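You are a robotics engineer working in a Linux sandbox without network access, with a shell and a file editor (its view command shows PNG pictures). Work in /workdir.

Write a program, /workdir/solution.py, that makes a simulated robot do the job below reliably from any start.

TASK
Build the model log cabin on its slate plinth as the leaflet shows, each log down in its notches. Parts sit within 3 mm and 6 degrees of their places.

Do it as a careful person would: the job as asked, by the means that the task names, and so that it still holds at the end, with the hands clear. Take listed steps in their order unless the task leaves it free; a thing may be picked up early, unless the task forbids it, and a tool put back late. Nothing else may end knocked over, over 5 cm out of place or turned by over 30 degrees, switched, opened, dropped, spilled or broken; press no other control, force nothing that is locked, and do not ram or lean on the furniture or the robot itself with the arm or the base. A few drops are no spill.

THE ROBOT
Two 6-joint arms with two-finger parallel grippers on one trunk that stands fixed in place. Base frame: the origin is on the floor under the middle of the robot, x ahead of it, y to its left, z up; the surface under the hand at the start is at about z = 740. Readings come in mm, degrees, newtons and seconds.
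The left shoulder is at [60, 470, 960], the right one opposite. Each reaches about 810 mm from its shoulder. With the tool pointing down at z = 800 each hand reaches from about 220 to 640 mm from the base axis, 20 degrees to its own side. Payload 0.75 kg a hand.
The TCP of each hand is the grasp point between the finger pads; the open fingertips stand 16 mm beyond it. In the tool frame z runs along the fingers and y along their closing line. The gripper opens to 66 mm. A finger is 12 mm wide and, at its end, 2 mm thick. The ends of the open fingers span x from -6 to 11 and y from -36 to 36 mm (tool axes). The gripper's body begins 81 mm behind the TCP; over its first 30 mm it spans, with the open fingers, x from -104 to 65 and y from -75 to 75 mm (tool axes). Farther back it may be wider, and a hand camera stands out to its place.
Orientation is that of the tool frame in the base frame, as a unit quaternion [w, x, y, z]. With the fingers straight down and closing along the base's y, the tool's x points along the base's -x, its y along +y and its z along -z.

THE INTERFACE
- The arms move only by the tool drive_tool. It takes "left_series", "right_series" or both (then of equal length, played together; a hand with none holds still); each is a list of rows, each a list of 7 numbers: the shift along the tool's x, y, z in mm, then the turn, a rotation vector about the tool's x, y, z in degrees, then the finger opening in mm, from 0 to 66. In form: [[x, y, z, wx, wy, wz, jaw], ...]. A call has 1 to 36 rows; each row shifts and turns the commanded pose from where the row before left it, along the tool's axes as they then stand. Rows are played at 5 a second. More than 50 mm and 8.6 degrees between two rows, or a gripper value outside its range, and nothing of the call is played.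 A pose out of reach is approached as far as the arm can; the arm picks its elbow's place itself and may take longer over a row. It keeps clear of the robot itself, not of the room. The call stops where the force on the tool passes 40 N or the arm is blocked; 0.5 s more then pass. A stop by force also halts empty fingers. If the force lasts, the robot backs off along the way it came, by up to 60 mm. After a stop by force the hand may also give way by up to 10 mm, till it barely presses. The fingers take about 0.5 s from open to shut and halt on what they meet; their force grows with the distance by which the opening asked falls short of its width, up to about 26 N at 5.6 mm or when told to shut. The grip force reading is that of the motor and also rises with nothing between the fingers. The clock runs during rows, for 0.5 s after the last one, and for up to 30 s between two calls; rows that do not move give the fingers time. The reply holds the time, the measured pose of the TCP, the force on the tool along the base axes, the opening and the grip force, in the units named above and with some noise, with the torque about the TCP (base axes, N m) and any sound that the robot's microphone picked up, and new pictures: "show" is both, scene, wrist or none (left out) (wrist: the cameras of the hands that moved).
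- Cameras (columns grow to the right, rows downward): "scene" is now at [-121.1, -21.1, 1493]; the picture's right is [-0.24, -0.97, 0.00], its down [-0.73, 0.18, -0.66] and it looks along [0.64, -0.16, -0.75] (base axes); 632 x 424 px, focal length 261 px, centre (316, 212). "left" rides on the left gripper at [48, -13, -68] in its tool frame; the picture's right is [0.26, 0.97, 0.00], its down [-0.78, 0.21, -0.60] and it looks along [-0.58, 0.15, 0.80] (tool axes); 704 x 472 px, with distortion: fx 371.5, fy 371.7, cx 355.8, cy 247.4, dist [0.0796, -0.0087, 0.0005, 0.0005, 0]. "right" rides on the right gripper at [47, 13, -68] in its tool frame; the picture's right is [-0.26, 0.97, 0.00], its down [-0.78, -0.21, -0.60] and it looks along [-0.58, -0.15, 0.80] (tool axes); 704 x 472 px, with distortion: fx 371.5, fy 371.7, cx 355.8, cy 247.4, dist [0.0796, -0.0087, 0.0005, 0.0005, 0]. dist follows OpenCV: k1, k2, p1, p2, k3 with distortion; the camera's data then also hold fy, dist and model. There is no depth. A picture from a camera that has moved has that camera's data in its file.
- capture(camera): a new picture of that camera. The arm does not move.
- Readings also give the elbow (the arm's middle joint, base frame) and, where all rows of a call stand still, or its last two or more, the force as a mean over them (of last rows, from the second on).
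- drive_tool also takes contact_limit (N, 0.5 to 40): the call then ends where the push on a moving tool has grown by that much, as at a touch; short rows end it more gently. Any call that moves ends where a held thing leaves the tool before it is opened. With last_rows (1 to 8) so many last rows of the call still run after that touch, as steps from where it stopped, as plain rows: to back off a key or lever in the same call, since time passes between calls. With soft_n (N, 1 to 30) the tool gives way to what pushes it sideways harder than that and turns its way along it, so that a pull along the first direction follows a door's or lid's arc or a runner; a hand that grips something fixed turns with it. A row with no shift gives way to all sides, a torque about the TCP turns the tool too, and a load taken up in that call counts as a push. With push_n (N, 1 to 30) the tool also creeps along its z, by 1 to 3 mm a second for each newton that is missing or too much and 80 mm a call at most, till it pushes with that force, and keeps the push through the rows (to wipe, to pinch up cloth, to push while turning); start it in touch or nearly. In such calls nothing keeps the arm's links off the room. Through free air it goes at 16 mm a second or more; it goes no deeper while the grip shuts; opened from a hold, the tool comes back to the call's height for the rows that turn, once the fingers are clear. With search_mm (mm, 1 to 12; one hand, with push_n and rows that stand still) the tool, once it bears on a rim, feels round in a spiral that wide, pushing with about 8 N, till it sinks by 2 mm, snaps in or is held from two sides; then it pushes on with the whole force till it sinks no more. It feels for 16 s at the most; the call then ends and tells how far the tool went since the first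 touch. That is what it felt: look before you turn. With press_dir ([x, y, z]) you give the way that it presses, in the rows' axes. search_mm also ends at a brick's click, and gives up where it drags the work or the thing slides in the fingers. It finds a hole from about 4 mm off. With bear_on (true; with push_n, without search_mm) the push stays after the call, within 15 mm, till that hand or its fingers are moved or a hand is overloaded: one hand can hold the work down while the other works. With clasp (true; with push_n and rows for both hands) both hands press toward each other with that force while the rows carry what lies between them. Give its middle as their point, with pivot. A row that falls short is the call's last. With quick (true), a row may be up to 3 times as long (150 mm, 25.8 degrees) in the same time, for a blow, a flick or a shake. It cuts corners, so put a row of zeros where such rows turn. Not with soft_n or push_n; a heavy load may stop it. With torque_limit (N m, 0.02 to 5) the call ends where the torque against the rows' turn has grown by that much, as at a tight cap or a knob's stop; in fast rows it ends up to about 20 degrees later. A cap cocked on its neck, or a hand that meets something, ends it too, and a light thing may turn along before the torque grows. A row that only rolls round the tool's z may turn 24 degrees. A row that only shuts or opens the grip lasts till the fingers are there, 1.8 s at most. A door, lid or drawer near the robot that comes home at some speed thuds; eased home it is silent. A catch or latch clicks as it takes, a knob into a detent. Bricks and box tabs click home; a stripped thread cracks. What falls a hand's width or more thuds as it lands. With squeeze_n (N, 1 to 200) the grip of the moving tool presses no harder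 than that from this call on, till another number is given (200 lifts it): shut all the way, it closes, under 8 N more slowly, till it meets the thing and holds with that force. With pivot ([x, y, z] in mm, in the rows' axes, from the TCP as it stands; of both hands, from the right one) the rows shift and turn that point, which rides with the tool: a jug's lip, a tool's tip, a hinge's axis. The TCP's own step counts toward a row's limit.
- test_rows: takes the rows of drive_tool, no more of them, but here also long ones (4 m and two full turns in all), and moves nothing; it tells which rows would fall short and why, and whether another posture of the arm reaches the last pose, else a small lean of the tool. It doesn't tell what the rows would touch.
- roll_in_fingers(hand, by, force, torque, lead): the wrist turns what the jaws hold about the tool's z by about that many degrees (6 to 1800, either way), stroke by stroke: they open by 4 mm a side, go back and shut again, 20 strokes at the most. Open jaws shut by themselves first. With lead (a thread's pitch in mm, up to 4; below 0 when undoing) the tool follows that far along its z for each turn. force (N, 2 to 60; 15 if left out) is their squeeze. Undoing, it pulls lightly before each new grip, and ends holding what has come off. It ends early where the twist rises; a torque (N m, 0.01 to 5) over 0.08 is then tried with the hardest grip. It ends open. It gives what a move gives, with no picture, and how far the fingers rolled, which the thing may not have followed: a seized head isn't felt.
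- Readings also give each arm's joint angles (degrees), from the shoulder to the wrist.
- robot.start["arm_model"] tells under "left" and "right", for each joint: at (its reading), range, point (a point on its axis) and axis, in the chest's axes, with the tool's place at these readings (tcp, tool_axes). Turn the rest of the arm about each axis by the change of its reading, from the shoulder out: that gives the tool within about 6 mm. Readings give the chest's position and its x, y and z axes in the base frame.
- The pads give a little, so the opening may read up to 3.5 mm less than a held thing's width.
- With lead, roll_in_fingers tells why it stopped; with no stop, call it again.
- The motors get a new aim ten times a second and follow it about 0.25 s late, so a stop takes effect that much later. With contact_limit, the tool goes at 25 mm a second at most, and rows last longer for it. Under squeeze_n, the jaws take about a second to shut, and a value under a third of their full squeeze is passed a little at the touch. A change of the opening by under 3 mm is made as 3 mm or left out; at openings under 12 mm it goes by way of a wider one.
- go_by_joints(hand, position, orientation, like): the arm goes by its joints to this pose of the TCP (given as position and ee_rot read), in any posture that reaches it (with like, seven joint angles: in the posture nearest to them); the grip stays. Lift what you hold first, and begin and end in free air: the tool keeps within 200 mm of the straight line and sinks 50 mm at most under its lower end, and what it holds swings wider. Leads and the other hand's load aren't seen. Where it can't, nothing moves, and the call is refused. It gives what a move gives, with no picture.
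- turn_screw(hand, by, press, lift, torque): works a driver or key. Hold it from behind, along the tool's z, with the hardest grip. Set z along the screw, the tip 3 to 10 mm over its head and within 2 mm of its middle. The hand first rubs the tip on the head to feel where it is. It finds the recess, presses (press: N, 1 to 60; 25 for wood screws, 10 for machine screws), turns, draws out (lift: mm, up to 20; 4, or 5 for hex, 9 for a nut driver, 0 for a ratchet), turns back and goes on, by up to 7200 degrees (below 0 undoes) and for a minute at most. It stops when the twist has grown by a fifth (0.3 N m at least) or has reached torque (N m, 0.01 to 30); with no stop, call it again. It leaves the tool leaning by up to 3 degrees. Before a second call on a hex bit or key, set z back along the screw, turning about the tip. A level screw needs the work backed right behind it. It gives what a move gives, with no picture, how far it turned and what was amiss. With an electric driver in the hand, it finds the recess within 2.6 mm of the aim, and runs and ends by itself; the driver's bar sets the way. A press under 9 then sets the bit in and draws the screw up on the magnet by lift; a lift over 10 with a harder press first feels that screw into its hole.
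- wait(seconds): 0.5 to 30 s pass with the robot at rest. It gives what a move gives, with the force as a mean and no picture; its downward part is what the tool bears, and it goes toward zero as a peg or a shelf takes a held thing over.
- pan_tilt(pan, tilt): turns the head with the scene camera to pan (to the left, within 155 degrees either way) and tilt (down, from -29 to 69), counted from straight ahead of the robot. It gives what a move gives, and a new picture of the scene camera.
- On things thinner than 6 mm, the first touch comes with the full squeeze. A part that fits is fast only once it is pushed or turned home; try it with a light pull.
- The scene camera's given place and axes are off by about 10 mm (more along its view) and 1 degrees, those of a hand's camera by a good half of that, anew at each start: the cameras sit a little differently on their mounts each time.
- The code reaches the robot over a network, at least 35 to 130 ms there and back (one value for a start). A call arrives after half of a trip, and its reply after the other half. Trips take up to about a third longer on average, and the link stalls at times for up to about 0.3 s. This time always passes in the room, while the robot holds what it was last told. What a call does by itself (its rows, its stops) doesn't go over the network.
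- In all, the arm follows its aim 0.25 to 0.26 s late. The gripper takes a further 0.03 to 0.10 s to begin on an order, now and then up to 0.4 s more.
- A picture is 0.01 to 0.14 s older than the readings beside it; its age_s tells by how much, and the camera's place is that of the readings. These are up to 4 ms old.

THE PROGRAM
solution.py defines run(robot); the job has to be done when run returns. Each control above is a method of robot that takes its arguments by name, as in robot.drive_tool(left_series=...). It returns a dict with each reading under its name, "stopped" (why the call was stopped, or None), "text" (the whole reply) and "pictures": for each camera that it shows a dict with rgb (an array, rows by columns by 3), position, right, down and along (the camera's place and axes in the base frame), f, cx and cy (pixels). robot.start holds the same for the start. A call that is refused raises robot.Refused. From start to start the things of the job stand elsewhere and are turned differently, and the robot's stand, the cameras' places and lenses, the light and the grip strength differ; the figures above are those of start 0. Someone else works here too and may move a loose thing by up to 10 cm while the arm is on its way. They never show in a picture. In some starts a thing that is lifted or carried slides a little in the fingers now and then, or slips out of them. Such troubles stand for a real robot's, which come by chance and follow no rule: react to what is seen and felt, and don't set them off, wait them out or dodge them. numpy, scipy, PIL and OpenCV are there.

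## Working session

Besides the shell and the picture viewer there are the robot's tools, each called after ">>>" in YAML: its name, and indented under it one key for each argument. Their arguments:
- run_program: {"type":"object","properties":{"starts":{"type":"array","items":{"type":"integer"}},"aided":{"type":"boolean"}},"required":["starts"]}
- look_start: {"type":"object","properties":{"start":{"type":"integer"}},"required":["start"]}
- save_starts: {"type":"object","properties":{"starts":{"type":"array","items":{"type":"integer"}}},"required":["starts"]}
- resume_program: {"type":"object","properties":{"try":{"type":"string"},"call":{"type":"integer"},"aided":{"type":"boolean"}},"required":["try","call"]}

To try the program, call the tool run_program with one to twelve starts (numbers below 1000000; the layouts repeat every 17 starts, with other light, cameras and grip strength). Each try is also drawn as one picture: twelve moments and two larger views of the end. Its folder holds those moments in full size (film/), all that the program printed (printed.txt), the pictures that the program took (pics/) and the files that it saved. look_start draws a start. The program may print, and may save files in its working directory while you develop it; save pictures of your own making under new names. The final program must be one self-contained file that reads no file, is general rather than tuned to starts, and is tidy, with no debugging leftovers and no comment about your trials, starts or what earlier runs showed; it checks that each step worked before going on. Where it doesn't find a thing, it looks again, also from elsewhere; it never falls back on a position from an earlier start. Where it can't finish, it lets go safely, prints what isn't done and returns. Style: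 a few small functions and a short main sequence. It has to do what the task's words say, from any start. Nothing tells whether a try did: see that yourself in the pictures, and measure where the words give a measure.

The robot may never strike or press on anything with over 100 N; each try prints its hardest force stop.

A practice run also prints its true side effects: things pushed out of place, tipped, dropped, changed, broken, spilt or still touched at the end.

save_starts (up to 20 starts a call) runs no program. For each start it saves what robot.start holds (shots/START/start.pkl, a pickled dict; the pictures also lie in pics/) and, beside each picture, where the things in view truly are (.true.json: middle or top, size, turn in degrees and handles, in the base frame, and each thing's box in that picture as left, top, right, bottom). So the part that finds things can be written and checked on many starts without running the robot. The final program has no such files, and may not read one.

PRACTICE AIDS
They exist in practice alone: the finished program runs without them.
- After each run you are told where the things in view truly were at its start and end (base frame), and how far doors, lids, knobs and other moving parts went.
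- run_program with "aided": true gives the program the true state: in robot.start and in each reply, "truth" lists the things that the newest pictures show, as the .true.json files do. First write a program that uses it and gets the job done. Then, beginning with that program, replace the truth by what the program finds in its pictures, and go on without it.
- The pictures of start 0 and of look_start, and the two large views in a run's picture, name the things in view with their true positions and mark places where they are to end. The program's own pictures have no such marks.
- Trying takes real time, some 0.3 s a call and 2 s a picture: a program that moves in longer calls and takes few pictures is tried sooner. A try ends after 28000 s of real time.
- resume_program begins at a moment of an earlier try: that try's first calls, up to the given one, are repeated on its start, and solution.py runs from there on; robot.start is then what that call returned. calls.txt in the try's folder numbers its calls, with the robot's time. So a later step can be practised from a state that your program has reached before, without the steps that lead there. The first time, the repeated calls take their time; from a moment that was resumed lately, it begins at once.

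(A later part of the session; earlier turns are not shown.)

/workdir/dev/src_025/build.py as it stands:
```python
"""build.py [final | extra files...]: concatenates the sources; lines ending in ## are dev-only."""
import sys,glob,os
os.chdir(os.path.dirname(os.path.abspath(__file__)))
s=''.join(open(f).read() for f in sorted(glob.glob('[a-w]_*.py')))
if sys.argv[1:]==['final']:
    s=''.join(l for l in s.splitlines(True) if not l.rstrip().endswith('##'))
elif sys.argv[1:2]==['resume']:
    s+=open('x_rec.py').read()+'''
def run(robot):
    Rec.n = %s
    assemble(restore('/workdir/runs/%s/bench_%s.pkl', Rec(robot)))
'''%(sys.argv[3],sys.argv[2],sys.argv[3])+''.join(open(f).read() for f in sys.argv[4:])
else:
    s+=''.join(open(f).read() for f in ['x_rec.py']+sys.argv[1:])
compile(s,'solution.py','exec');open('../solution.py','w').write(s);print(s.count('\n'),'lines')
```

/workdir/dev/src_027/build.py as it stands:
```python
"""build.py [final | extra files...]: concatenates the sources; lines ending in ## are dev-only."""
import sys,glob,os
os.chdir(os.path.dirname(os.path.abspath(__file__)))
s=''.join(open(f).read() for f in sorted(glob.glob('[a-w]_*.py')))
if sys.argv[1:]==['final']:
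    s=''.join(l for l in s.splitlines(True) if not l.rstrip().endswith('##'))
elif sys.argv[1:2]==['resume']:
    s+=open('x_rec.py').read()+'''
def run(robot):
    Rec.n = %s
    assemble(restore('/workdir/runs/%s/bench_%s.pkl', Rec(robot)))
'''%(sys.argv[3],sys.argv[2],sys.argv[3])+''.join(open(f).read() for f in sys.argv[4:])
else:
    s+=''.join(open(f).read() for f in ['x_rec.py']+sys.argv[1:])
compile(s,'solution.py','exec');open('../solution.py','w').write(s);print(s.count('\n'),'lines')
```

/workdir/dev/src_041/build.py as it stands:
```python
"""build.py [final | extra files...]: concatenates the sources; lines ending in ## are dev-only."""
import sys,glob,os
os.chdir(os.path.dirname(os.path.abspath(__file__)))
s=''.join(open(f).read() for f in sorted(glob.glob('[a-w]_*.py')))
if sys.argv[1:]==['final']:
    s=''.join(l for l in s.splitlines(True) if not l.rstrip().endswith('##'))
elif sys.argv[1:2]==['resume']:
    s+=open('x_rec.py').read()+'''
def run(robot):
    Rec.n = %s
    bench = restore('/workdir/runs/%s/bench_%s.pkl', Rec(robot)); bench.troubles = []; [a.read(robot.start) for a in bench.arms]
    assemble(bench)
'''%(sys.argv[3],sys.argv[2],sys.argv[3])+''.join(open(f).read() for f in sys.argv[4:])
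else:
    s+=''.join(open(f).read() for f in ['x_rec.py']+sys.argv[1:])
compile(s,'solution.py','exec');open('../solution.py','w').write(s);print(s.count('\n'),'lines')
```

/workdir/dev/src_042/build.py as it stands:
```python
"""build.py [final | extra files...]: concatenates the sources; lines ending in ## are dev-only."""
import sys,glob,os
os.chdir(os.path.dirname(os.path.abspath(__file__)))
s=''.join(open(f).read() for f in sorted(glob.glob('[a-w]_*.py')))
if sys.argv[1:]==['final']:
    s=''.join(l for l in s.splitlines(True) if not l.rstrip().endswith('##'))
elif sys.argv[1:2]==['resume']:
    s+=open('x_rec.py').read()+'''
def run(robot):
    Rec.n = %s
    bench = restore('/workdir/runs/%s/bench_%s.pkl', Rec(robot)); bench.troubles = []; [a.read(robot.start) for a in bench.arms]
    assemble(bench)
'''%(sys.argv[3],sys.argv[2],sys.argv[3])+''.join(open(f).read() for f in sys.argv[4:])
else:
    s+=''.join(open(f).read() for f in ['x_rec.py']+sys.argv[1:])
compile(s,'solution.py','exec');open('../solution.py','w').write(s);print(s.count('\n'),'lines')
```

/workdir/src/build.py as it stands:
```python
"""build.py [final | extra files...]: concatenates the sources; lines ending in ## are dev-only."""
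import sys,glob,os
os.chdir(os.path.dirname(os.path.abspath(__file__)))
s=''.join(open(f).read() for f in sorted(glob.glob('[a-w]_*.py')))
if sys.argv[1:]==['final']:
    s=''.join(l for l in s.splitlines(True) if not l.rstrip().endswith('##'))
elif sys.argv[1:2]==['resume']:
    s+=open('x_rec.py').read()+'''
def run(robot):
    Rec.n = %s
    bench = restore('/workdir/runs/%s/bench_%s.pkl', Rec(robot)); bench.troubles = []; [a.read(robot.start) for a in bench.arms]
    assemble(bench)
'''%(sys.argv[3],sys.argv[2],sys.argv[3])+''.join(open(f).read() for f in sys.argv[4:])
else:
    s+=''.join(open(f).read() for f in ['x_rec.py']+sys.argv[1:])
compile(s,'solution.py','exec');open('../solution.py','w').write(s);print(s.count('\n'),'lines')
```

```bash
cd /workdir; grep -n '' runs/042_start186/out.txt | awk '/STEP 9/{f=1} f' | cut -c1-200 | head -70
```

```text
687:STEP 9 short log call 733 time 1029.8 cpu 169 18:17:58
688:plan right short log [ 277.36 -441.63  758.65] cost 1.4 grip 5 jaw 36 [ 10.98  21.35 136.8   -1.89  22.07 -74.57] [ 0.  0. -1.] cant 0
689:  sides short log [0.8  0.77 0.59 0.79] [-5.3  -4.49 -4.42 -4.5 ] [ 1.    0.71 -0.   -0.71] 0
690:  seen 0.80 [ 0.81 -0.22  0.    0.    0.    0.26] call 737
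691:    slack [-0.  1.  1.] [-0.16 -0.27 -0.09  0.03  0.24 -0.42] [ 279.4  -437.42  829.79]
692:    slack [-0.  1.  0.] [-0.12 -0.15 -0.07 -0.03  0.21 -0.25] [ 279.1  -437.52  829.3 ]
693:    creep 14.6 -> 27.8 owed 0.0 [-0.37 -1.13 -0.    0.03  0.71  0.32]
694:    creep 9.7 -> 18.3 owed 0.0 [-0.45 -1.04 -0.    0.    0.48 -0.13]
695:    creep 8.0 -> 9.8 owed 0.0 [-0.12 -0.66 -0.    0.05  0.33 -0.26]
696:    creep 8.0 -> 2.4 owed 0.0 [-0.41  0.33  0.    0.18  0.42 -0.23]
697:    creep 2.4 -> 0.1 owed 0.0 [-0.21  0.37  0.    0.11  0.35 -0.22]
698:    creep 7.0 -> 13.3 owed 0.0 [-0.1   0.53  0.    0.16  0.36 -0.2 ]
699:    creep 4.7 -> 8.4 owed 0.0 [ 0.35  0.43 -0.    0.18  0.2   0.14]
700:    creep 3.0 -> 5.2 owed 0.0 [-0.17  0.62  0.    0.21  0.36  0.15]
701:    creep 3.0 -> 2.5 owed 0.0 [-0.25  0.57  0.    0.22  0.2   0.16]
702:    creep 2.5 -> -0.1 owed 0.0 [-0.63 -0.19  0.   -0.15  0.31  0.01]
703:  gap 0.0 19.7
704:    slack [ 0. -1. -0.] [ 0.08 -1.09  0.15 -0.12 -0.29  0.4 ] [ 279.13 -438.47  768.18]
705:    slack [ 0. -1. -0.] [ 0.02 -0.96  0.11  0.12 -0.6   0.13] [ 279.12 -438.54  769.67]
706:    creep 3.0 -> 4.5 owed 0.0 [-1.37 -0.1  -0.   -0.02  0.32 -0.1 ]
707:    creep 3.0 -> 1.4 owed 0.0 [-2.01 -0.04 -0.   -0.02  0.64  0.14]
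708:    creep 1.4 -> -0.4 owed 0.0 [-2.03 -0.16 -0.01 -0.03  0.79  0.21]
709:    creep 30.0 -> 22.0 owed 0.0 [ 5.16  0.98  0.01  0.06 -0.23  0.35]
710:    creep 22.0 -> 0.9 owed 0.0 [ 1.44  0.22  0.   -0.   -0.33 -0.15]
711:TROUBLE the fingers missed the short log call 758 
712:    resync right [ 0.08 -0.85 -0.81  0.12  0.22 -0.04]
713:    resync left [ 0.18 -0.79 -0.42  0.05  0.07  0.05]
714:plinth 0.80 [ 0.05  0.15 -0.16  0.05  0.02 -0.07]
715:    resync right [-0.22 -0.86 -0.29 -0.1   0.16 -0.31]
716:    resync left [ 0.14 -0.7  -0.5   0.04  0.31  0.01]
717:  explain | leaflet 15231/16267 0.82 [ 618. -215.  745.] [-0.01  0.    1.  ]
718:  explain | roof 11153/1462 0.74 [ 454. -600.  749.] [-0.  0.  1.] | roof 9241/449 0.50 [ 454. -600.  749.] [ 0. -0.  1.]
719:  explain | chimney 756/205 0.77 [296. -54. 749.] [-0. -0.  1.]
720:  explain | door 674/574 0.74 [378. -30. 749.] [-0. -0.  1.]
721:  explain
722:  explain
723:  explain | flagpole 118/8 0.71 [523. -20. 749.] [ 0. -0.  1.]
724:  explain | gable 1883/1883 0.74 [ 320. -599.  749.] [-0.  0.  1.] | long log 1205/1205 0.43 [ 262. -612.  751.] [0.13 0.05 0.99] | short log 1337/1337 0.50 [ 265. -595.  757.] [0.06 0.04 1.  ] | 
725:  explain | gable 1539/1539 0.61 [ 267. -595.  750.] [0.   0.04 1.  ] | long log 1206/1206 0.43 [ 261. -612.  751.] [0.13 0.02 0.99] | short log 1338/1338 0.50 [ 265. -595.  757.] [0.06 0.04 1.  ]
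726:  explain | long log 1734/1734 0.73 [426. 148. 759.] [ 0. -0.  1.] | short log 1530/1530 0.71 [427. 131. 760.] [-0.03 -0.    1.  ] | gable 1238/1238 0.52 [428. 131. 753.] [-0.01  0.04  1.  ]
727:  explain | long log 1366/1366 0.70 [479. 151. 759.] [-0.  0.  1.] | short log 1180/1180 0.66 [479. 134. 759.] [0. 0. 1.]
728:  explain
729:  explain
730:  explain | long log 47/47 0.10 [271. 312. 738.] [-0.06 -0.01  1.  ] | short log 37/37 0.02 [268. 307. 761.] [ 0.04 -0.01  1.  ] | gable 17/17 0.02 [268. 306. 754.] [0.07 0.02 1.  ]
731:  explain | gable 1350/1350 0.65 [ 312. -462.  752.] [ 0.01 -0.07  1.  ] | long log 1307/1307 0.67 [ 312. -479.  759.] [-0. -0.  1.] | short log 1596/1596 0.78 [ 313. -462.  759.] [0. 0. 1.] | gab
732:  explain
733:  explain | long log -48/-48 0.11 [268. 306. 759.] [-0.04 -0.02  1.  ] | short log 35/35 0.03 [268. 306. 761.] [0.04 0.   1.  ] | gable 37/37 0.02 [269. 301. 750.] [ 0.04 -0.01  1.  ]
734:  explain | long log 740/740 0.73 [531. 153. 759.] [ 0. -0.  1.] | short log 603/603 0.65 [531. 136. 759.] [0. 0. 1.]
735:survey leaflet 0.79 | roof 0.75 | chimney 0.79 | door 0.73 | flagpole 0.72 | gable 0.75 | gable 0.62 | long log 0.74 | long log 0.72 | short log 0.78 | long log 0.76
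736:  sides long log [0.75 0.72 0.56 0.74] [-4.73 -4.35 -4.25 -4.35] [ 1.    0.71 -0.   -0.71] 0
737:  sides long log [0.73 0.73 0.61 0.69] [-4.66 -4.4  -4.2  -4.35] [ 1.    0.71  0.   -0.71] 0
738:  sides short log [0.76 0.76 0.59 0.75] [-4.14 -4.01 -3.96 -4.02] [ 1.    0.71  0.   -0.71] 0
739:  sides long log [0.74 0.67 0.68 0.74] [-4.6  -4.22 -3.95 -4.2 ] [ 1.    0.71 -0.   -0.71] 0
740:INSPECT 8 short log 0.78 0.76 [-0.73  0.16 -0.1  -0.3  -0.16 -0.06] off 0.8 rise 0.3 call 832
741:  ALL 0.9 0.6 1.1 0.4 1.4 1.3 0.7 1.1 0.8 tilt [-0.02  0.01] z 740.1
742:STEP 9 short log call 832 time 1237.6 cpu 216 18:21:22
743:plan right short log [ 312.67 -461.68  758.65] cost 2.1 grip 2 jaw 36 [  -7.27   25.42  130.73   31.22   28.85 -121.99] [ 0.02  0.26 -0.97] cant 0
744:  sides short log [0.81 0.78 0.65 0.81] [-4.75 -4.13 -3.81 -3.92] [ 1.    0.71 -0.   -0.71] 0
745:  seen 0.81 [ 0.12 -0.27  0.   -0.    0.    0.16] call 836
746:    slack [0. 1. 0.] [-0.41 -0.43 -0.05 -0.11  0.23 -0.24] [ 314.39 -475.08  829.87]
747:    slack [0. 1. 0.] [-0.2  -0.29 -0.01 -0.28 -0.08  0.23] [ 313.62 -475.16  829.68]
748:    creep 14.5 -> 28.4 owed 0.0 [-2.11  1.92  0.47  0.03  0.13  0.68]
749:    creep 9.9 -> 18.5 owed 0.0 [-1.26 -0.32 -0.11  0.24 -0.18  0.27]
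750:    creep 8.0 -> 10.0 owed 0.0 [ 0.3   0.47  0.13  0.23 -0.28  0.28]
751:    creep 8.0 -> 2.3 owed 0.0 [-0.29  0.48  0.12 -0.    0.28 -0.18]
752:    creep 2.3 -> 0.0 owed 0.0 [-0.31 -0.09 -0.03  0.01  0.12 -0.28]
753:    creep 7.0 -> 13.1 owed 0.0 [-0.06  0.29  0.08  0.13 -0.04  0.13]
754:    creep 4.6 -> 8.1 owed 0.0 [-0.41 -0.09 -0.03  0.16 -0.05  0.14]
755:    creep 3.0 -> 5.3 owed 0.0 [-0.12  0.21  0.05  0.2  -0.07  0.23]
756:    creep 3.0 -> 2.0 owed 0.0 [-0.42 -0.23 -0.07  0.22 -0.08  0.24]
```

```bash
cd /workdir/src && python build.py final && cd .. && python dev/lint.py; sed -n 1,400p solution.py
```

```text
1652 lines
long place 24
undefined set()
lines 1652 over 120: 49 max 135
["print(f'Trouble: {trouble}')", "print('Not in place: ' + ', '.join(left) if left else 'The cabin is built.')"]
"""Builds the model log cabin from the parts on the table, guided by the hand cameras. Units: mm and degrees."""
import itertools
from collections import namedtuple
from contextlib import suppress
from functools import cache, cached_property, reduce

import cv2
import numpy as np
from numpy.linalg import inv, norm
from scipy.linalg import block_diag
from scipy.spatial import ConvexHull
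from scipy.spatial.distance import cdist
from scipy.spatial.transform import Rotation

X, Y, Z = np.eye(3)


class Failed(Exception):
    """A step did not work."""


# ---------------------------------------------------------------- geometry

def unit(v):
    return v / np.maximum(norm(v, axis=-1, keepdims=True), 1e-9)


def rot(v):
    return Rotation.from_rotvec(np.radians(v).reshape(-1, 3)).as_matrix().reshape(np.shape(v) + (3,))


def pose(p=(0, 0, 0), R=np.eye(3)):
    T = np.zeros(np.broadcast_shapes(np.shape(p)[:-1], R.shape[:-2]) + (4, 4))
    T[..., :3, :3], T[..., :3, 3], T[..., 3, 3] = R, p, 1
    return T


def turn(v):
    return pose(R=rot(v))


def apply(T, p):
    return np.asarray(p) @ np.swapaxes(T[..., :3, :3], -1, -2) + (T[..., None, :3, 3] if np.ndim(p) > 1 else T[..., :3, 3])


def nudge(T, d):
    """T shifted by d[:3] and turned by d[3:6] about its own origin."""
    return pose(T[..., :3, 3] + d[..., :3], rot(d[..., 3:6]) @ T[..., :3, :3])


def offset(A, B):
    """The nudge that takes B to A."""
    R = A[..., :3, :3] @ np.swapaxes(B[..., :3, :3], -1, -2)
    return np.concatenate([A[..., :3, 3] - B[..., :3, 3], Rotation.from_matrix(R).as_rotvec(degrees=True)], -1)


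def meet(eye, rays, height):
    """Where rays from the eye come down to a height."""
    return eye + rays * ((height - eye[2]) / np.minimum(rays[..., 2], -1e-3))[..., None]


# ---------------------------------------------------------------- the kit

TABLE = 740.
FLOORS = TABLE + np.array([0, 9.3, 16.2])  # the table, the trays and the slate
WOOD, LOG, SLATE, WHITE, PAPER, GREY, PALE, RED, GREEN, GOLD, BLUE, BLACK, MASK = range(13)
# For each paint: log(red / green), log(green / blue), the spread of these, and its usual brightness.
PAINT = np.array([[.22, .32, .07, 150], [.48, .33, .09, 130], [-.05, .03, .05, 105], [.02, .03, .05, 200],
                  [.02, .01, .05, 210], [-.02, -.04, .05, 100], [-.02, -.02, .05, 130], [.72, .17, .13, 90],
                  [-.3, .25, .1, 85], [.2, 1., .3, 140], [-.4, -.55, .25, 80], [.02, .03, .15, 35],
                  [.02, .03, .15, 35]], np.float32)
PAD = np.array([3.3, 0, 9.])  # where a part sits between the fingers, in the tool frame


class Shape:
    """A union of painted convex pieces, each given by its corners."""

    def __init__(self, pieces):
        self.pieces = [(paint, ConvexHull(corners)) for paint, corners in pieces]
        self.paints = np.array([paint for paint, _ in pieces])
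        self.corners = np.vstack([corners for _, corners in pieces])
        self.low, self.high = self.corners.min(0), self.corners.max(0)
        self.size = norm(self.high - self.low)
        self.faces = [h.equations[np.unique(h.equations.round(3) + 0., axis=0, return_index=True)[1]]
                      for _, h in self.pieces]
        self.starts = np.cumsum([0] + [len(f) for f in self.faces[:-1]])
        self.planes = np.vstack(self.faces).astype(np.float32)

    def distances(self, p):
        """How far the points lie outside each piece."""
        return np.maximum.reduceat(p @ self.planes[:, :3].T + self.planes[:, 3], self.starts, 1)

    def paint_at(self, p):
        d = self.distances(p)
        return np.where(d.min(1) < 1e-3, self.paints[d.argmin(1)], -1)

    @cached_property
    def edges(self):
        """Points along the edges that can show, and the edges' directions there."""
        points, ways = [], []
        for (_, hull), faces in zip(self.pieces, self.faces):
            on = np.abs(hull.points @ faces[:, :3].T + faces[:, 3]) < 1e-3
            for i, j in zip(*np.nonzero(np.triu(on.T.astype(int) @ on, 1) > 1)):
                a, b = max(itertools.combinations(hull.points[on[:, i] & on[:, j]], 2), key=lambda e: norm(e[0] - e[1]))
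                n = int(min(norm(b - a) / 2 + .4, 12 + norm(b - a) / 8))
                points += [a + (b - a) * (s + .5) / n for s in range(n)]
                ways += [unit(b - a)] * n
        points, ways = np.array(points), np.array(ways)
        side = .2 * unit(np.cross(ways, [.31, .57, .76]))
        ring = np.array([self.paint_at(points + np.cos(t) * side + np.sin(t) * np.cross(ways, side))
                         for t in np.arange(24) * np.pi / 12])
        air = (ring < 0).sum(0)
        shows = (air > 0) & ((air != 12) | (np.where(ring < 0, 99, ring).min(0) != ring.max(0)))
        return points[shows], ways[shows]

    @cached_property
    def skin(self):
        """Points spread over the surface in random order, with their normals and paints."""
        rng = np.random.default_rng(0)
        corners = np.vstack([h.points[h.simplices] for _, h in self.pieces])
        normals = np.vstack([h.equations[:, :3] for _, h in self.pieces])
        paints = np.concatenate([[paint] * len(h.simplices) for paint, h in self.pieces])
        area = norm(np.cross(corners[:, 1] - corners[:, 0], corners[:, 2] - corners[:, 0]), axis=1)
        share = area / np.sqrt(np.bincount(paints, area)[paints]) * (paints != MASK)
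        k = rng.choice(len(area), 4000, p=share / share.sum())
        points = np.einsum('nk,nkc->nc', rng.dirichlet([.7] * 3, len(k)), corners[k])
        bare = np.flatnonzero(self.paint_at(points + .3 * normals[k]) < 0)[:600]
        return points[bare], normals[k[bare]], paints[k[bare]]

    def cast(self, T, rays):
        """Depth, paint and normal of the first surface on each ray; T is the pose in the camera's frame."""
        normals = (self.planes[:, :3] @ T[:3, :3].T).astype(np.float32)
        slope = rays.astype(np.float32) @ normals.T + np.float32(1e-12)
        t = (normals @ T[:3, 3] - self.planes[:, 3]).astype(np.float32) / slope
        front = np.where(slope < 0, t, -np.inf)
        enter = np.maximum.reduceat(front, self.starts, 1)
        leave = np.minimum.reduceat(np.where(slope < 0, np.inf, t), self.starts, 1)
        enter[(enter > leave) | (enter < 0)] = np.inf
        depth = enter.min(1)
        return depth, self.paints[enter.argmin(1)], normals[(front == depth[:, None]).argmax(1)]


class Kind(Shape):
    """A sort of thing: how many there are, the paint it is spotted by, the ways it can rest and the turns that leave it
    looking the same, how it can be gripped, and how deep it goes into its seat."""

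    def __init__(self, name, count, paint, pieces, rests=(), alike=(), grips=(), entry=0):
        super().__init__(pieces)
        self.name, self.count, self.paint, self.grips, self.entry = name, count, paint, grips, entry
        self.rests, self.alike = rot([0 * Z, *rests]), turn([0 * Z, *alike])
        if grips:
            tools, self.widths, self.costs = map(np.array, zip(*grips))
            self.tools = self.alike[:, None] @ tools


def grips(points, width, leans, about=(0, 0, 0), cost=0.):
    """Tool pose in a part's frame, width and cost of grips from above that close along y, lean about that line and are
    then turned by about."""
    return [(pose(point, rot(about) @ rot(lean * Y) @ rot(spin * Z) @ rot(180 * Y)) @ pose(-PAD), width, cost)
            for point in points for lean in leans for spin in (0, 180)]


def box(x, y, z):
    return np.array(list(itertools.product(*[v if np.ndim(v) else (-v, v) for v in (x, y, z)])), float)


def lathe(radii, heights):
    return np.array([(r * np.cos(t), r * np.sin(t), z) for r, z in np.broadcast(radii, heights)
                     for t in np.arange(12) * np.pi / 6])


def frame(paint, outer, inner, z, at=(0, 0, 0)):
    walls = box(outer[0], (inner[1], outer[1]), z), box((inner[0], outer[0]), inner[1], z)
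    return [(paint, wall * [s, s, 1] + at) for wall in walls for s in (1, -1)]


def between_notches(half, notch):
    return (-half, -notch - 10.6), (10.6 - notch, notch - 10.6), (notch + 10.6, half)


def log(half, notch, at=(0, 0, 0)):
    ribs = [np.vstack([box(x, 8.85, [s * 5.]), box(x, 4.5, [s * 9.35])])
            for x in between_notches(half, notch) for s in (1, -1)]
    return [(LOG, piece + at) for piece in [np.vstack([box(half, 9.85, 4), box(half, 8.85, 5)]), *ribs]]


def log_kind(name, count, half, notch):
    holds = [grip for x in (0, notch - 21, 21 - notch) for roll in (0, 45, 90, 135) for lean in range(-30, 31, 15)
             for grip in grips([rot(roll * X) @ (x, 0, abs(lean) / 10)], 19.7, [lean], roll * X, 3 * (x != 0) + (lean / 25) ** 2)]
    return Kind(name, count, LOG, log(half, notch), [45 * X, 90 * X, 135 * X], [180 * X, 180 * Y, 180 * Z], holds, 4.4)


def gable():
    feet = [box(x, 9.65, (0, 4.3)) for x in between_notches(62.5, 40.15)]
    side = np.vstack([box([10.8], 9.65, (4.3, 44.7)), box([62.5], 9.65, (4.3, 13.5))])
    return [(LOG, piece) for piece in [box(10.8, 9.65, (4.3, 28.9)), side, side * [-1, 1, 1], *feet]]


def roof():
    side = np.vstack([box(90.2, [0], (43.9, 47.9)), box(90.2, [70.2], [4.3]), box(90.2, [68.5], [0])])
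    return [(GREY, side), (GREY, side * [1, -1, 1]), (RED, box((-90, 31.8), 5.7, (43.9, 62.8))),
            (PALE, box(11.5, 11.5, (38, 50)) + 52 * X), *frame(PALE, (16.1, 16.1), (11.5, 11.5), (38, 60.8), 52 * X)]


def flagpole():
    bands = (WHITE, 0, 92.1), (GOLD, 92.1, 103.7), (BLUE, 103.7, 116.3), (WHITE, 116.3, 124)
    ball = np.radians(range(-75, 76, 30))
    return [(paint, lathe(4.15, z)) for paint, *z in bands] + [(GOLD, lathe(4.9 * np.cos(ball), 126.9 + 4.9 * np.sin(ball)))]


def plinth():
    return [(SLATE, box(120, (-107.2, 82.6), (3.5, 16.2))), *log(80, 58, (0, 40.15, SILL)), *log(80, 58, (0, -40.15, SILL)),
            (WHITE, lathe(11.2, (16.2, 34.8)) + SOCKET), (BLACK, lathe(4.4, (34, 34.82)) + SOCKET),
            *frame(WHITE, (21.5, 7.7), (17.5, 3.5), (16.2, 26.6), SLOT), (WHITE, box(21.4, (-80.6, -66.4), (16.2, 21.6)))]


def finger(side, gap=0):
    def section(z, back, strut):
        middle, half, face = 3.61 - .077 * (16 - z), 4.8 + .282 * (16 - z), .1 * (15 - z)
        return box((middle + strut * half, middle + strut * (half - 9.6)), (face, back), [z])
    struts = [(BLACK, np.vstack([section(z, back, s) for z, back in ((15.64, 2.1), (-29.85, 21.75), (-42, 26.2))]))
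              for s in (1, -1)]
    knuckle = np.vstack([box((-x, x), (2, 28), [z]) for x, z in ((21, -36), (30, -46), (34, -55), (34, -66), (28, -82))])
    return [(paint, (piece + gap / 2 * Y) * [1, side, 1]) for paint, piece in [*struts, (MASK, knuckle)]]


# The plinth's frame lies on the table under the middle of the cabin; the door faces -y.
SILL, COURSE, SOCKET, SLOT = 16.65, 9.95, np.array([-97.1, -84.4, 0]), np.array([0, -58.7, 0])
PLINTH = Kind('plinth', 1, SLATE, plinth())
LEAFLET = Kind('leaflet', 1, PAPER, [(PAPER, np.vstack([box((0, 3), 210, [0]), box((148, 151), 210, [259])])),
                                     (MASK, np.vstack([box((3, 178), 210, [0]), box([151], 210, [259])]))])
LONG = log_kind('long log', 7, 80, 58)
SHORT = log_kind('short log', 6, 62.5, 40.15)
LOGS = LONG, SHORT
GABLE = Kind('gable', 2, LOG, gable(), [90 * X], [180 * Z], entry=4.4,
             grips=grips([16 * Z], 19.3, range(-30, 31, 15)) + grips([14.5 * Z], 28.9, [0], 90 * X, cost=3)
             + grips([(32, 0, 17), (-32, 0, 17)], 19.3, range(0, 360, 30), cost=3))
ROOF = Kind('roof', 1, RED, roof(), entry=5, grips=grips([(2, 0, 56)], 11.4, range(-30, 31, 15)))
DOOR = Kind('door', 1, GREEN, [(GREEN, box(16.7, 2.86, (0, 57.5))), (WHITE, box(9.3, 2.9, (35, 51)))], [90 * X], [180 * Z],
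            entry=9.3, grips=grips([(0, 4.5, 48)], 33.4, range(10, 91, 10), 90 * Z)
            + grips([50 * Z], 5.7, range(-60, 61, 20)) + grips([10 * Z], 5.7, range(90, 271, 30), cost=2)
            + grips([(0, 4.5, 29)], 33.4, range(60, 121, 15), 90 * Z, cost=5))
CHIMNEY = Kind('chimney', 1, RED, [(RED, box(10.9, 10.9, (0, 43.5))), (WHITE, box(13, 13, (43.5, 47)))], [87 * X],
               [a * Z for a in (90, 180, 270)], entry=10.5,
               grips=grips([44 * Z], 26, range(-90, 91, 15)) + grips([12 * Z, 23 * Z], 21.8, range(60, 301, 30), cost=4))
FLAGPOLE = Kind('flagpole', 1, BLUE, flagpole(), [90 * X], [a * Z for a in range(20, 360, 20)], entry=17.5,
                grips=grips([108 * Z], 8.2, range(0, 121, 15)) + grips([70 * Z], 8.2, range(30, 121, 15))
                + grips([30 * Z], 8.2, range(60, 121, 15), cost=5))
STANDS = {DOOR: Kind('door holder', 0, WOOD, frame(MASK, (22.8, 8.7), (19, 5), (0, 10.2))),
          FLAGPOLE: Kind('pole holder', 0, WOOD, frame(MASK, (14, 14), (5, 5), (0, 19.5)))}
PARTS = [ROOF, CHIMNEY, DOOR, FLAGPOLE, GABLE, LONG, SHORT]
KINDS = [PLINTH, LEAFLET, *PARTS]
FINGERS = {side: Shape(finger(side)) for side in (1, -1)}
PALM = Shape([(BLACK, box(38, 75, (-112, -81))), (BLACK, box((-104, 65), 32, (-230, -81)))])


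Step = namedtuple('Step', 'kind seat bearers hides', defaults=[(), ()])


def leaflet_steps():
    """The parts in the leaflet's order, each with its pose in the plinth's frame and the steps that it rests on and hides."""
    steps, eaves = [], SILL + 6 * COURSE + .8
    for course in range(1, 7):
        z, below = SILL + course * COURSE, range(len(steps))[-2:]
        steps += [Step(SHORT, pose((58 * s, 0, z), rot(90 * Z)), below, below) if course % 2
                  else Step(LONG, pose((0, 40.15 * s, z)), below, below) for s in (1, -1)]
    return steps + [Step(DOOR, pose(SLOT + 17.6 * Z)),
                    *(Step(GABLE, pose((x, 0, eaves), rot(90 * Z)), (10, 11), (10, 11)) for x in (58, -58)),
                    Step(LONG, pose((eaves + 33.65) * Z), (13, 14), (13, 14)),
                    Step(ROOF, pose((eaves + 8.9) * Z), (13, 14, 15), (12, 15)),
                    Step(CHIMNEY, pose((52, 0, eaves + 59)), (16,)),
                    Step(FLAGPOLE, pose(SOCKET + 17.3 * Z))]


STEPS = leaflet_steps()


# ---------------------------------------------------------------- the arms

LOWEST, HIGHEST = np.array([-170, -60, 18, -165, 12, -168]), np.array([170, 76, 160, 165, 120, 168])
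SAG = np.array([0, 1.1, .2, 0, 0, 0])  # how far a joint hangs behind its aim
SLACK = np.array([.6, 1.3, .7, .3, .3, .3])  # how far a joint's aim must turn back before the joint follows
BODY = np.array([(x, y, -99, 23) for x in (-20, 20) for y in range(-58, 59, 29)]
                + [(50, -8, -76, 24), (50, 8, -76, 24), (-50, 0, -112, 35), (-78, 0, -108, 35), (-70, 0, -140, 35),
                   (0, 0, -135, 48), (0, 0, -170, 48), (0, 0, -205, 45)])


def hand_balls(gap):
    """Balls (x, y, z, radius) in the tool frame that cover the hand."""
    balls = []
    for back in (1.2, 4, 8, 13, 20, 29, 40, 54, 70, 86):
        radius, half = min(1.05 + .215 * back, 14), max(8.5, 5.5 + .282 * back)
        balls += [(2.6 - .04 * back + x * (half - .8 * radius), y * (gap / 2 + radius), 16 - back, radius)
                  for x in (-1, 0, 1) for y in (-1, 1)]
    return np.vstack([balls, BODY])


def strain(q):
    """What a posture costs: more near full stretch or a straight wrist, infinite beyond the joints' ranges."""
    cost = (np.maximum(55 - q[..., 2], 0) / 15) ** 2 + (np.maximum(30 - q[..., 4], 0) / 15) ** 2 + (q[..., 5] / 160) ** 6
    return np.where(((q > LOWEST) & (q < HIGHEST)).all(-1), cost, np.inf)


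class Arm:
    """One arm. q holds the joint angles as read and aim as commanded; error is what the pictures have taught about
    the arm's base, the zeros of its joints and the camera's mount."""

    def __init__(self, robot, name):
        self.robot, self.name = robot, name
        model = robot.start['arm_model'][name]
        points = np.vstack([np.array(model['point'])[[1, 3, 5]], model['tcp']])
        self.shoulder = points[0] + robot.start['chest position']
        self.lengths = norm(np.diff(points, axis=0), axis=1)
        self.error, self.jaw = np.zeros(18), 66.
        self.load = self.grip = self.hold = None
        self.read(robot.start)
        self.aim = self.q
        self.mount = inv(self.pose) @ camera_pose(robot.start['pictures'][name])
        self.colours, self.balance = [], None
        self.home = self.ik(pose((340, .68 * self.shoulder[1], 980), rot(180 * Y)))

    def elbow_and_wrist(self, q):
        a = np.radians(q)[..., None]
        out = np.cos(a[..., 0, :]) * X + np.sin(a[..., 0, :]) * Y
        upper, fore = (np.sin(t) * out + np.cos(t) * Z for t in (a[..., 1, :], a[..., 1, :] + a[..., 2, :]))
        elbow = self.shoulder + self.lengths[0] * upper
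        return elbow, elbow + self.lengths[1] * fore

    def fk(self, q):
        wrist = rot(q[..., 3:4] * X) @ rot(q[..., 4:5] * Y) @ rot(q[..., 5:] * X)
        R = rot(q[..., :1] * Z) @ rot((q[..., 1:2] + q[..., 2:3] - 90) * Y) @ wrist @ rot(90 * Y)
        return pose(self.elbow_and_wrist(q)[1] + self.lengths[2] * R[..., 2], R)

    def ik(self, T):
        upper, fore, hand = self.lengths
        w = T[..., :3, 3] - hand * T[..., :3, 2] - self.shoulder
        bend = np.arccos(np.clip(((w ** 2).sum(-1) - upper ** 2 - fore ** 2) / (2 * upper * fore), -1, 1))
        lean = np.arctan2(norm(w[..., :2], axis=-1), w[..., 2]) - np.arctan2(fore * np.sin(bend), upper + fore * np.cos(bend))
        q = np.degrees(np.stack([np.arctan2(w[..., 1], w[..., 0]), lean, bend], -1))
        R = rot((90 - q[..., 1:2] - q[..., 2:]) * Y) @ rot(-q[..., :1] * Z) @ T[..., :3, :3] @ rot(-90 * Y)
        wrist = [np.arctan2(R[..., 1, 0], -R[..., 2, 0]), np.arccos(np.clip(R[..., 0, 0], -1, 1)),
                 np.arctan2(R[..., 0, 1], R[..., 0, 2])]
        return np.concatenate([q, np.degrees(np.stack(wrist, -1))], -1)

    def base(self, error):
        return nudge(pose(self.shoulder), error) @ pose(-self.shoulder)

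    def camera(self, q, error):
        return self.base(error) @ self.fk(q + error[..., 6:12]) @ nudge(np.eye(4), error[..., 12:]) @ self.mount

    def tool(self, q):
        """Where the tool truly is at these readings."""
        return self.base(self.error) @ self.fk(q + self.error[6:12])

    def solve(self, T):
        """The readings at which the tool truly is at T."""
        return self.ik(inv(self.base(self.error)) @ T) - self.error[6:12]

    @property
    def eye(self):
        return nudge(np.eye(4), self.error[12:]) @ self.mount

    @property
    def pose(self):
        return self.tool(self.q)

    @property
    def at_home(self):
        return norm(self.q - self.home) < 6

    def balls(self, q, gap, loaded=False):
        """Centres, for each posture, and radii of balls that cover the hand, the forearm and maybe the load."""
        hand = hand_balls(gap)
        if loaded and self.load:
            hand = np.vstack([hand, np.c_[apply(self.hold, self.load.kind.skin[0][:150]), np.full(150, 2)]])
        forearm = np.linspace(*self.elbow_and_wrist(q), 7, axis=-2)[..., 1:-1, :]
        return np.concatenate([apply(self.tool(q), hand[:, :3]), forearm], -2), np.r_[hand[:, 3], [40] * 5]

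    def read(self, reply):
        facing = Rotation.from_quat(np.roll(reply[self.name + '_ee_rot'], -1)).as_matrix()
        self.q = self.ik(pose(reply[self.name + '_position'], facing))
        self.gap, self.joints = reply[self.name + '_finger_gap'], reply[self.name + '_joint angles']
        if self.load:
            self.load.T = self.pose @ self.hold

    def ramp(self, postures, stride=45):
        """Steps, each short enough for one row, from the first of these postures through the others."""
        path = []
        for a, b in itertools.pairwise(postures):
            T = self.fk(np.linspace(a, b, 11))
            shift, swing = 10 * norm(offset(T[1:], T[:-1]).reshape(-1, 2, 3), axis=2).max(0)
            path += list(np.linspace(a, b, 2 + int(max(shift, 5.5 * swing, 4 * np.abs(b - a).max()) / stride))[1:])

    def straight(self, ends):
        """Postures between two ends that turn the wrist evenly and keep the tool near the straight line."""
        q, line = np.linspace(*ends, 5), np.linspace(*self.fk(ends)[:, :3, 3], 5)
        for _ in range(8):
            q[:, :3] += (self.ik(pose(line, self.fk(q)[:, :3, :3])) - q)[:, :3] / 2
        return q
```

```bash
cd /workdir; cp solution.py dev/final_043.py; md5sum solution.py; ls runs | sed 's/.*start//' | sort -n | uniq | tail -3
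```

```text
027b40b9717336a5cd357a51017611b7  solution.py
193
194
195
```

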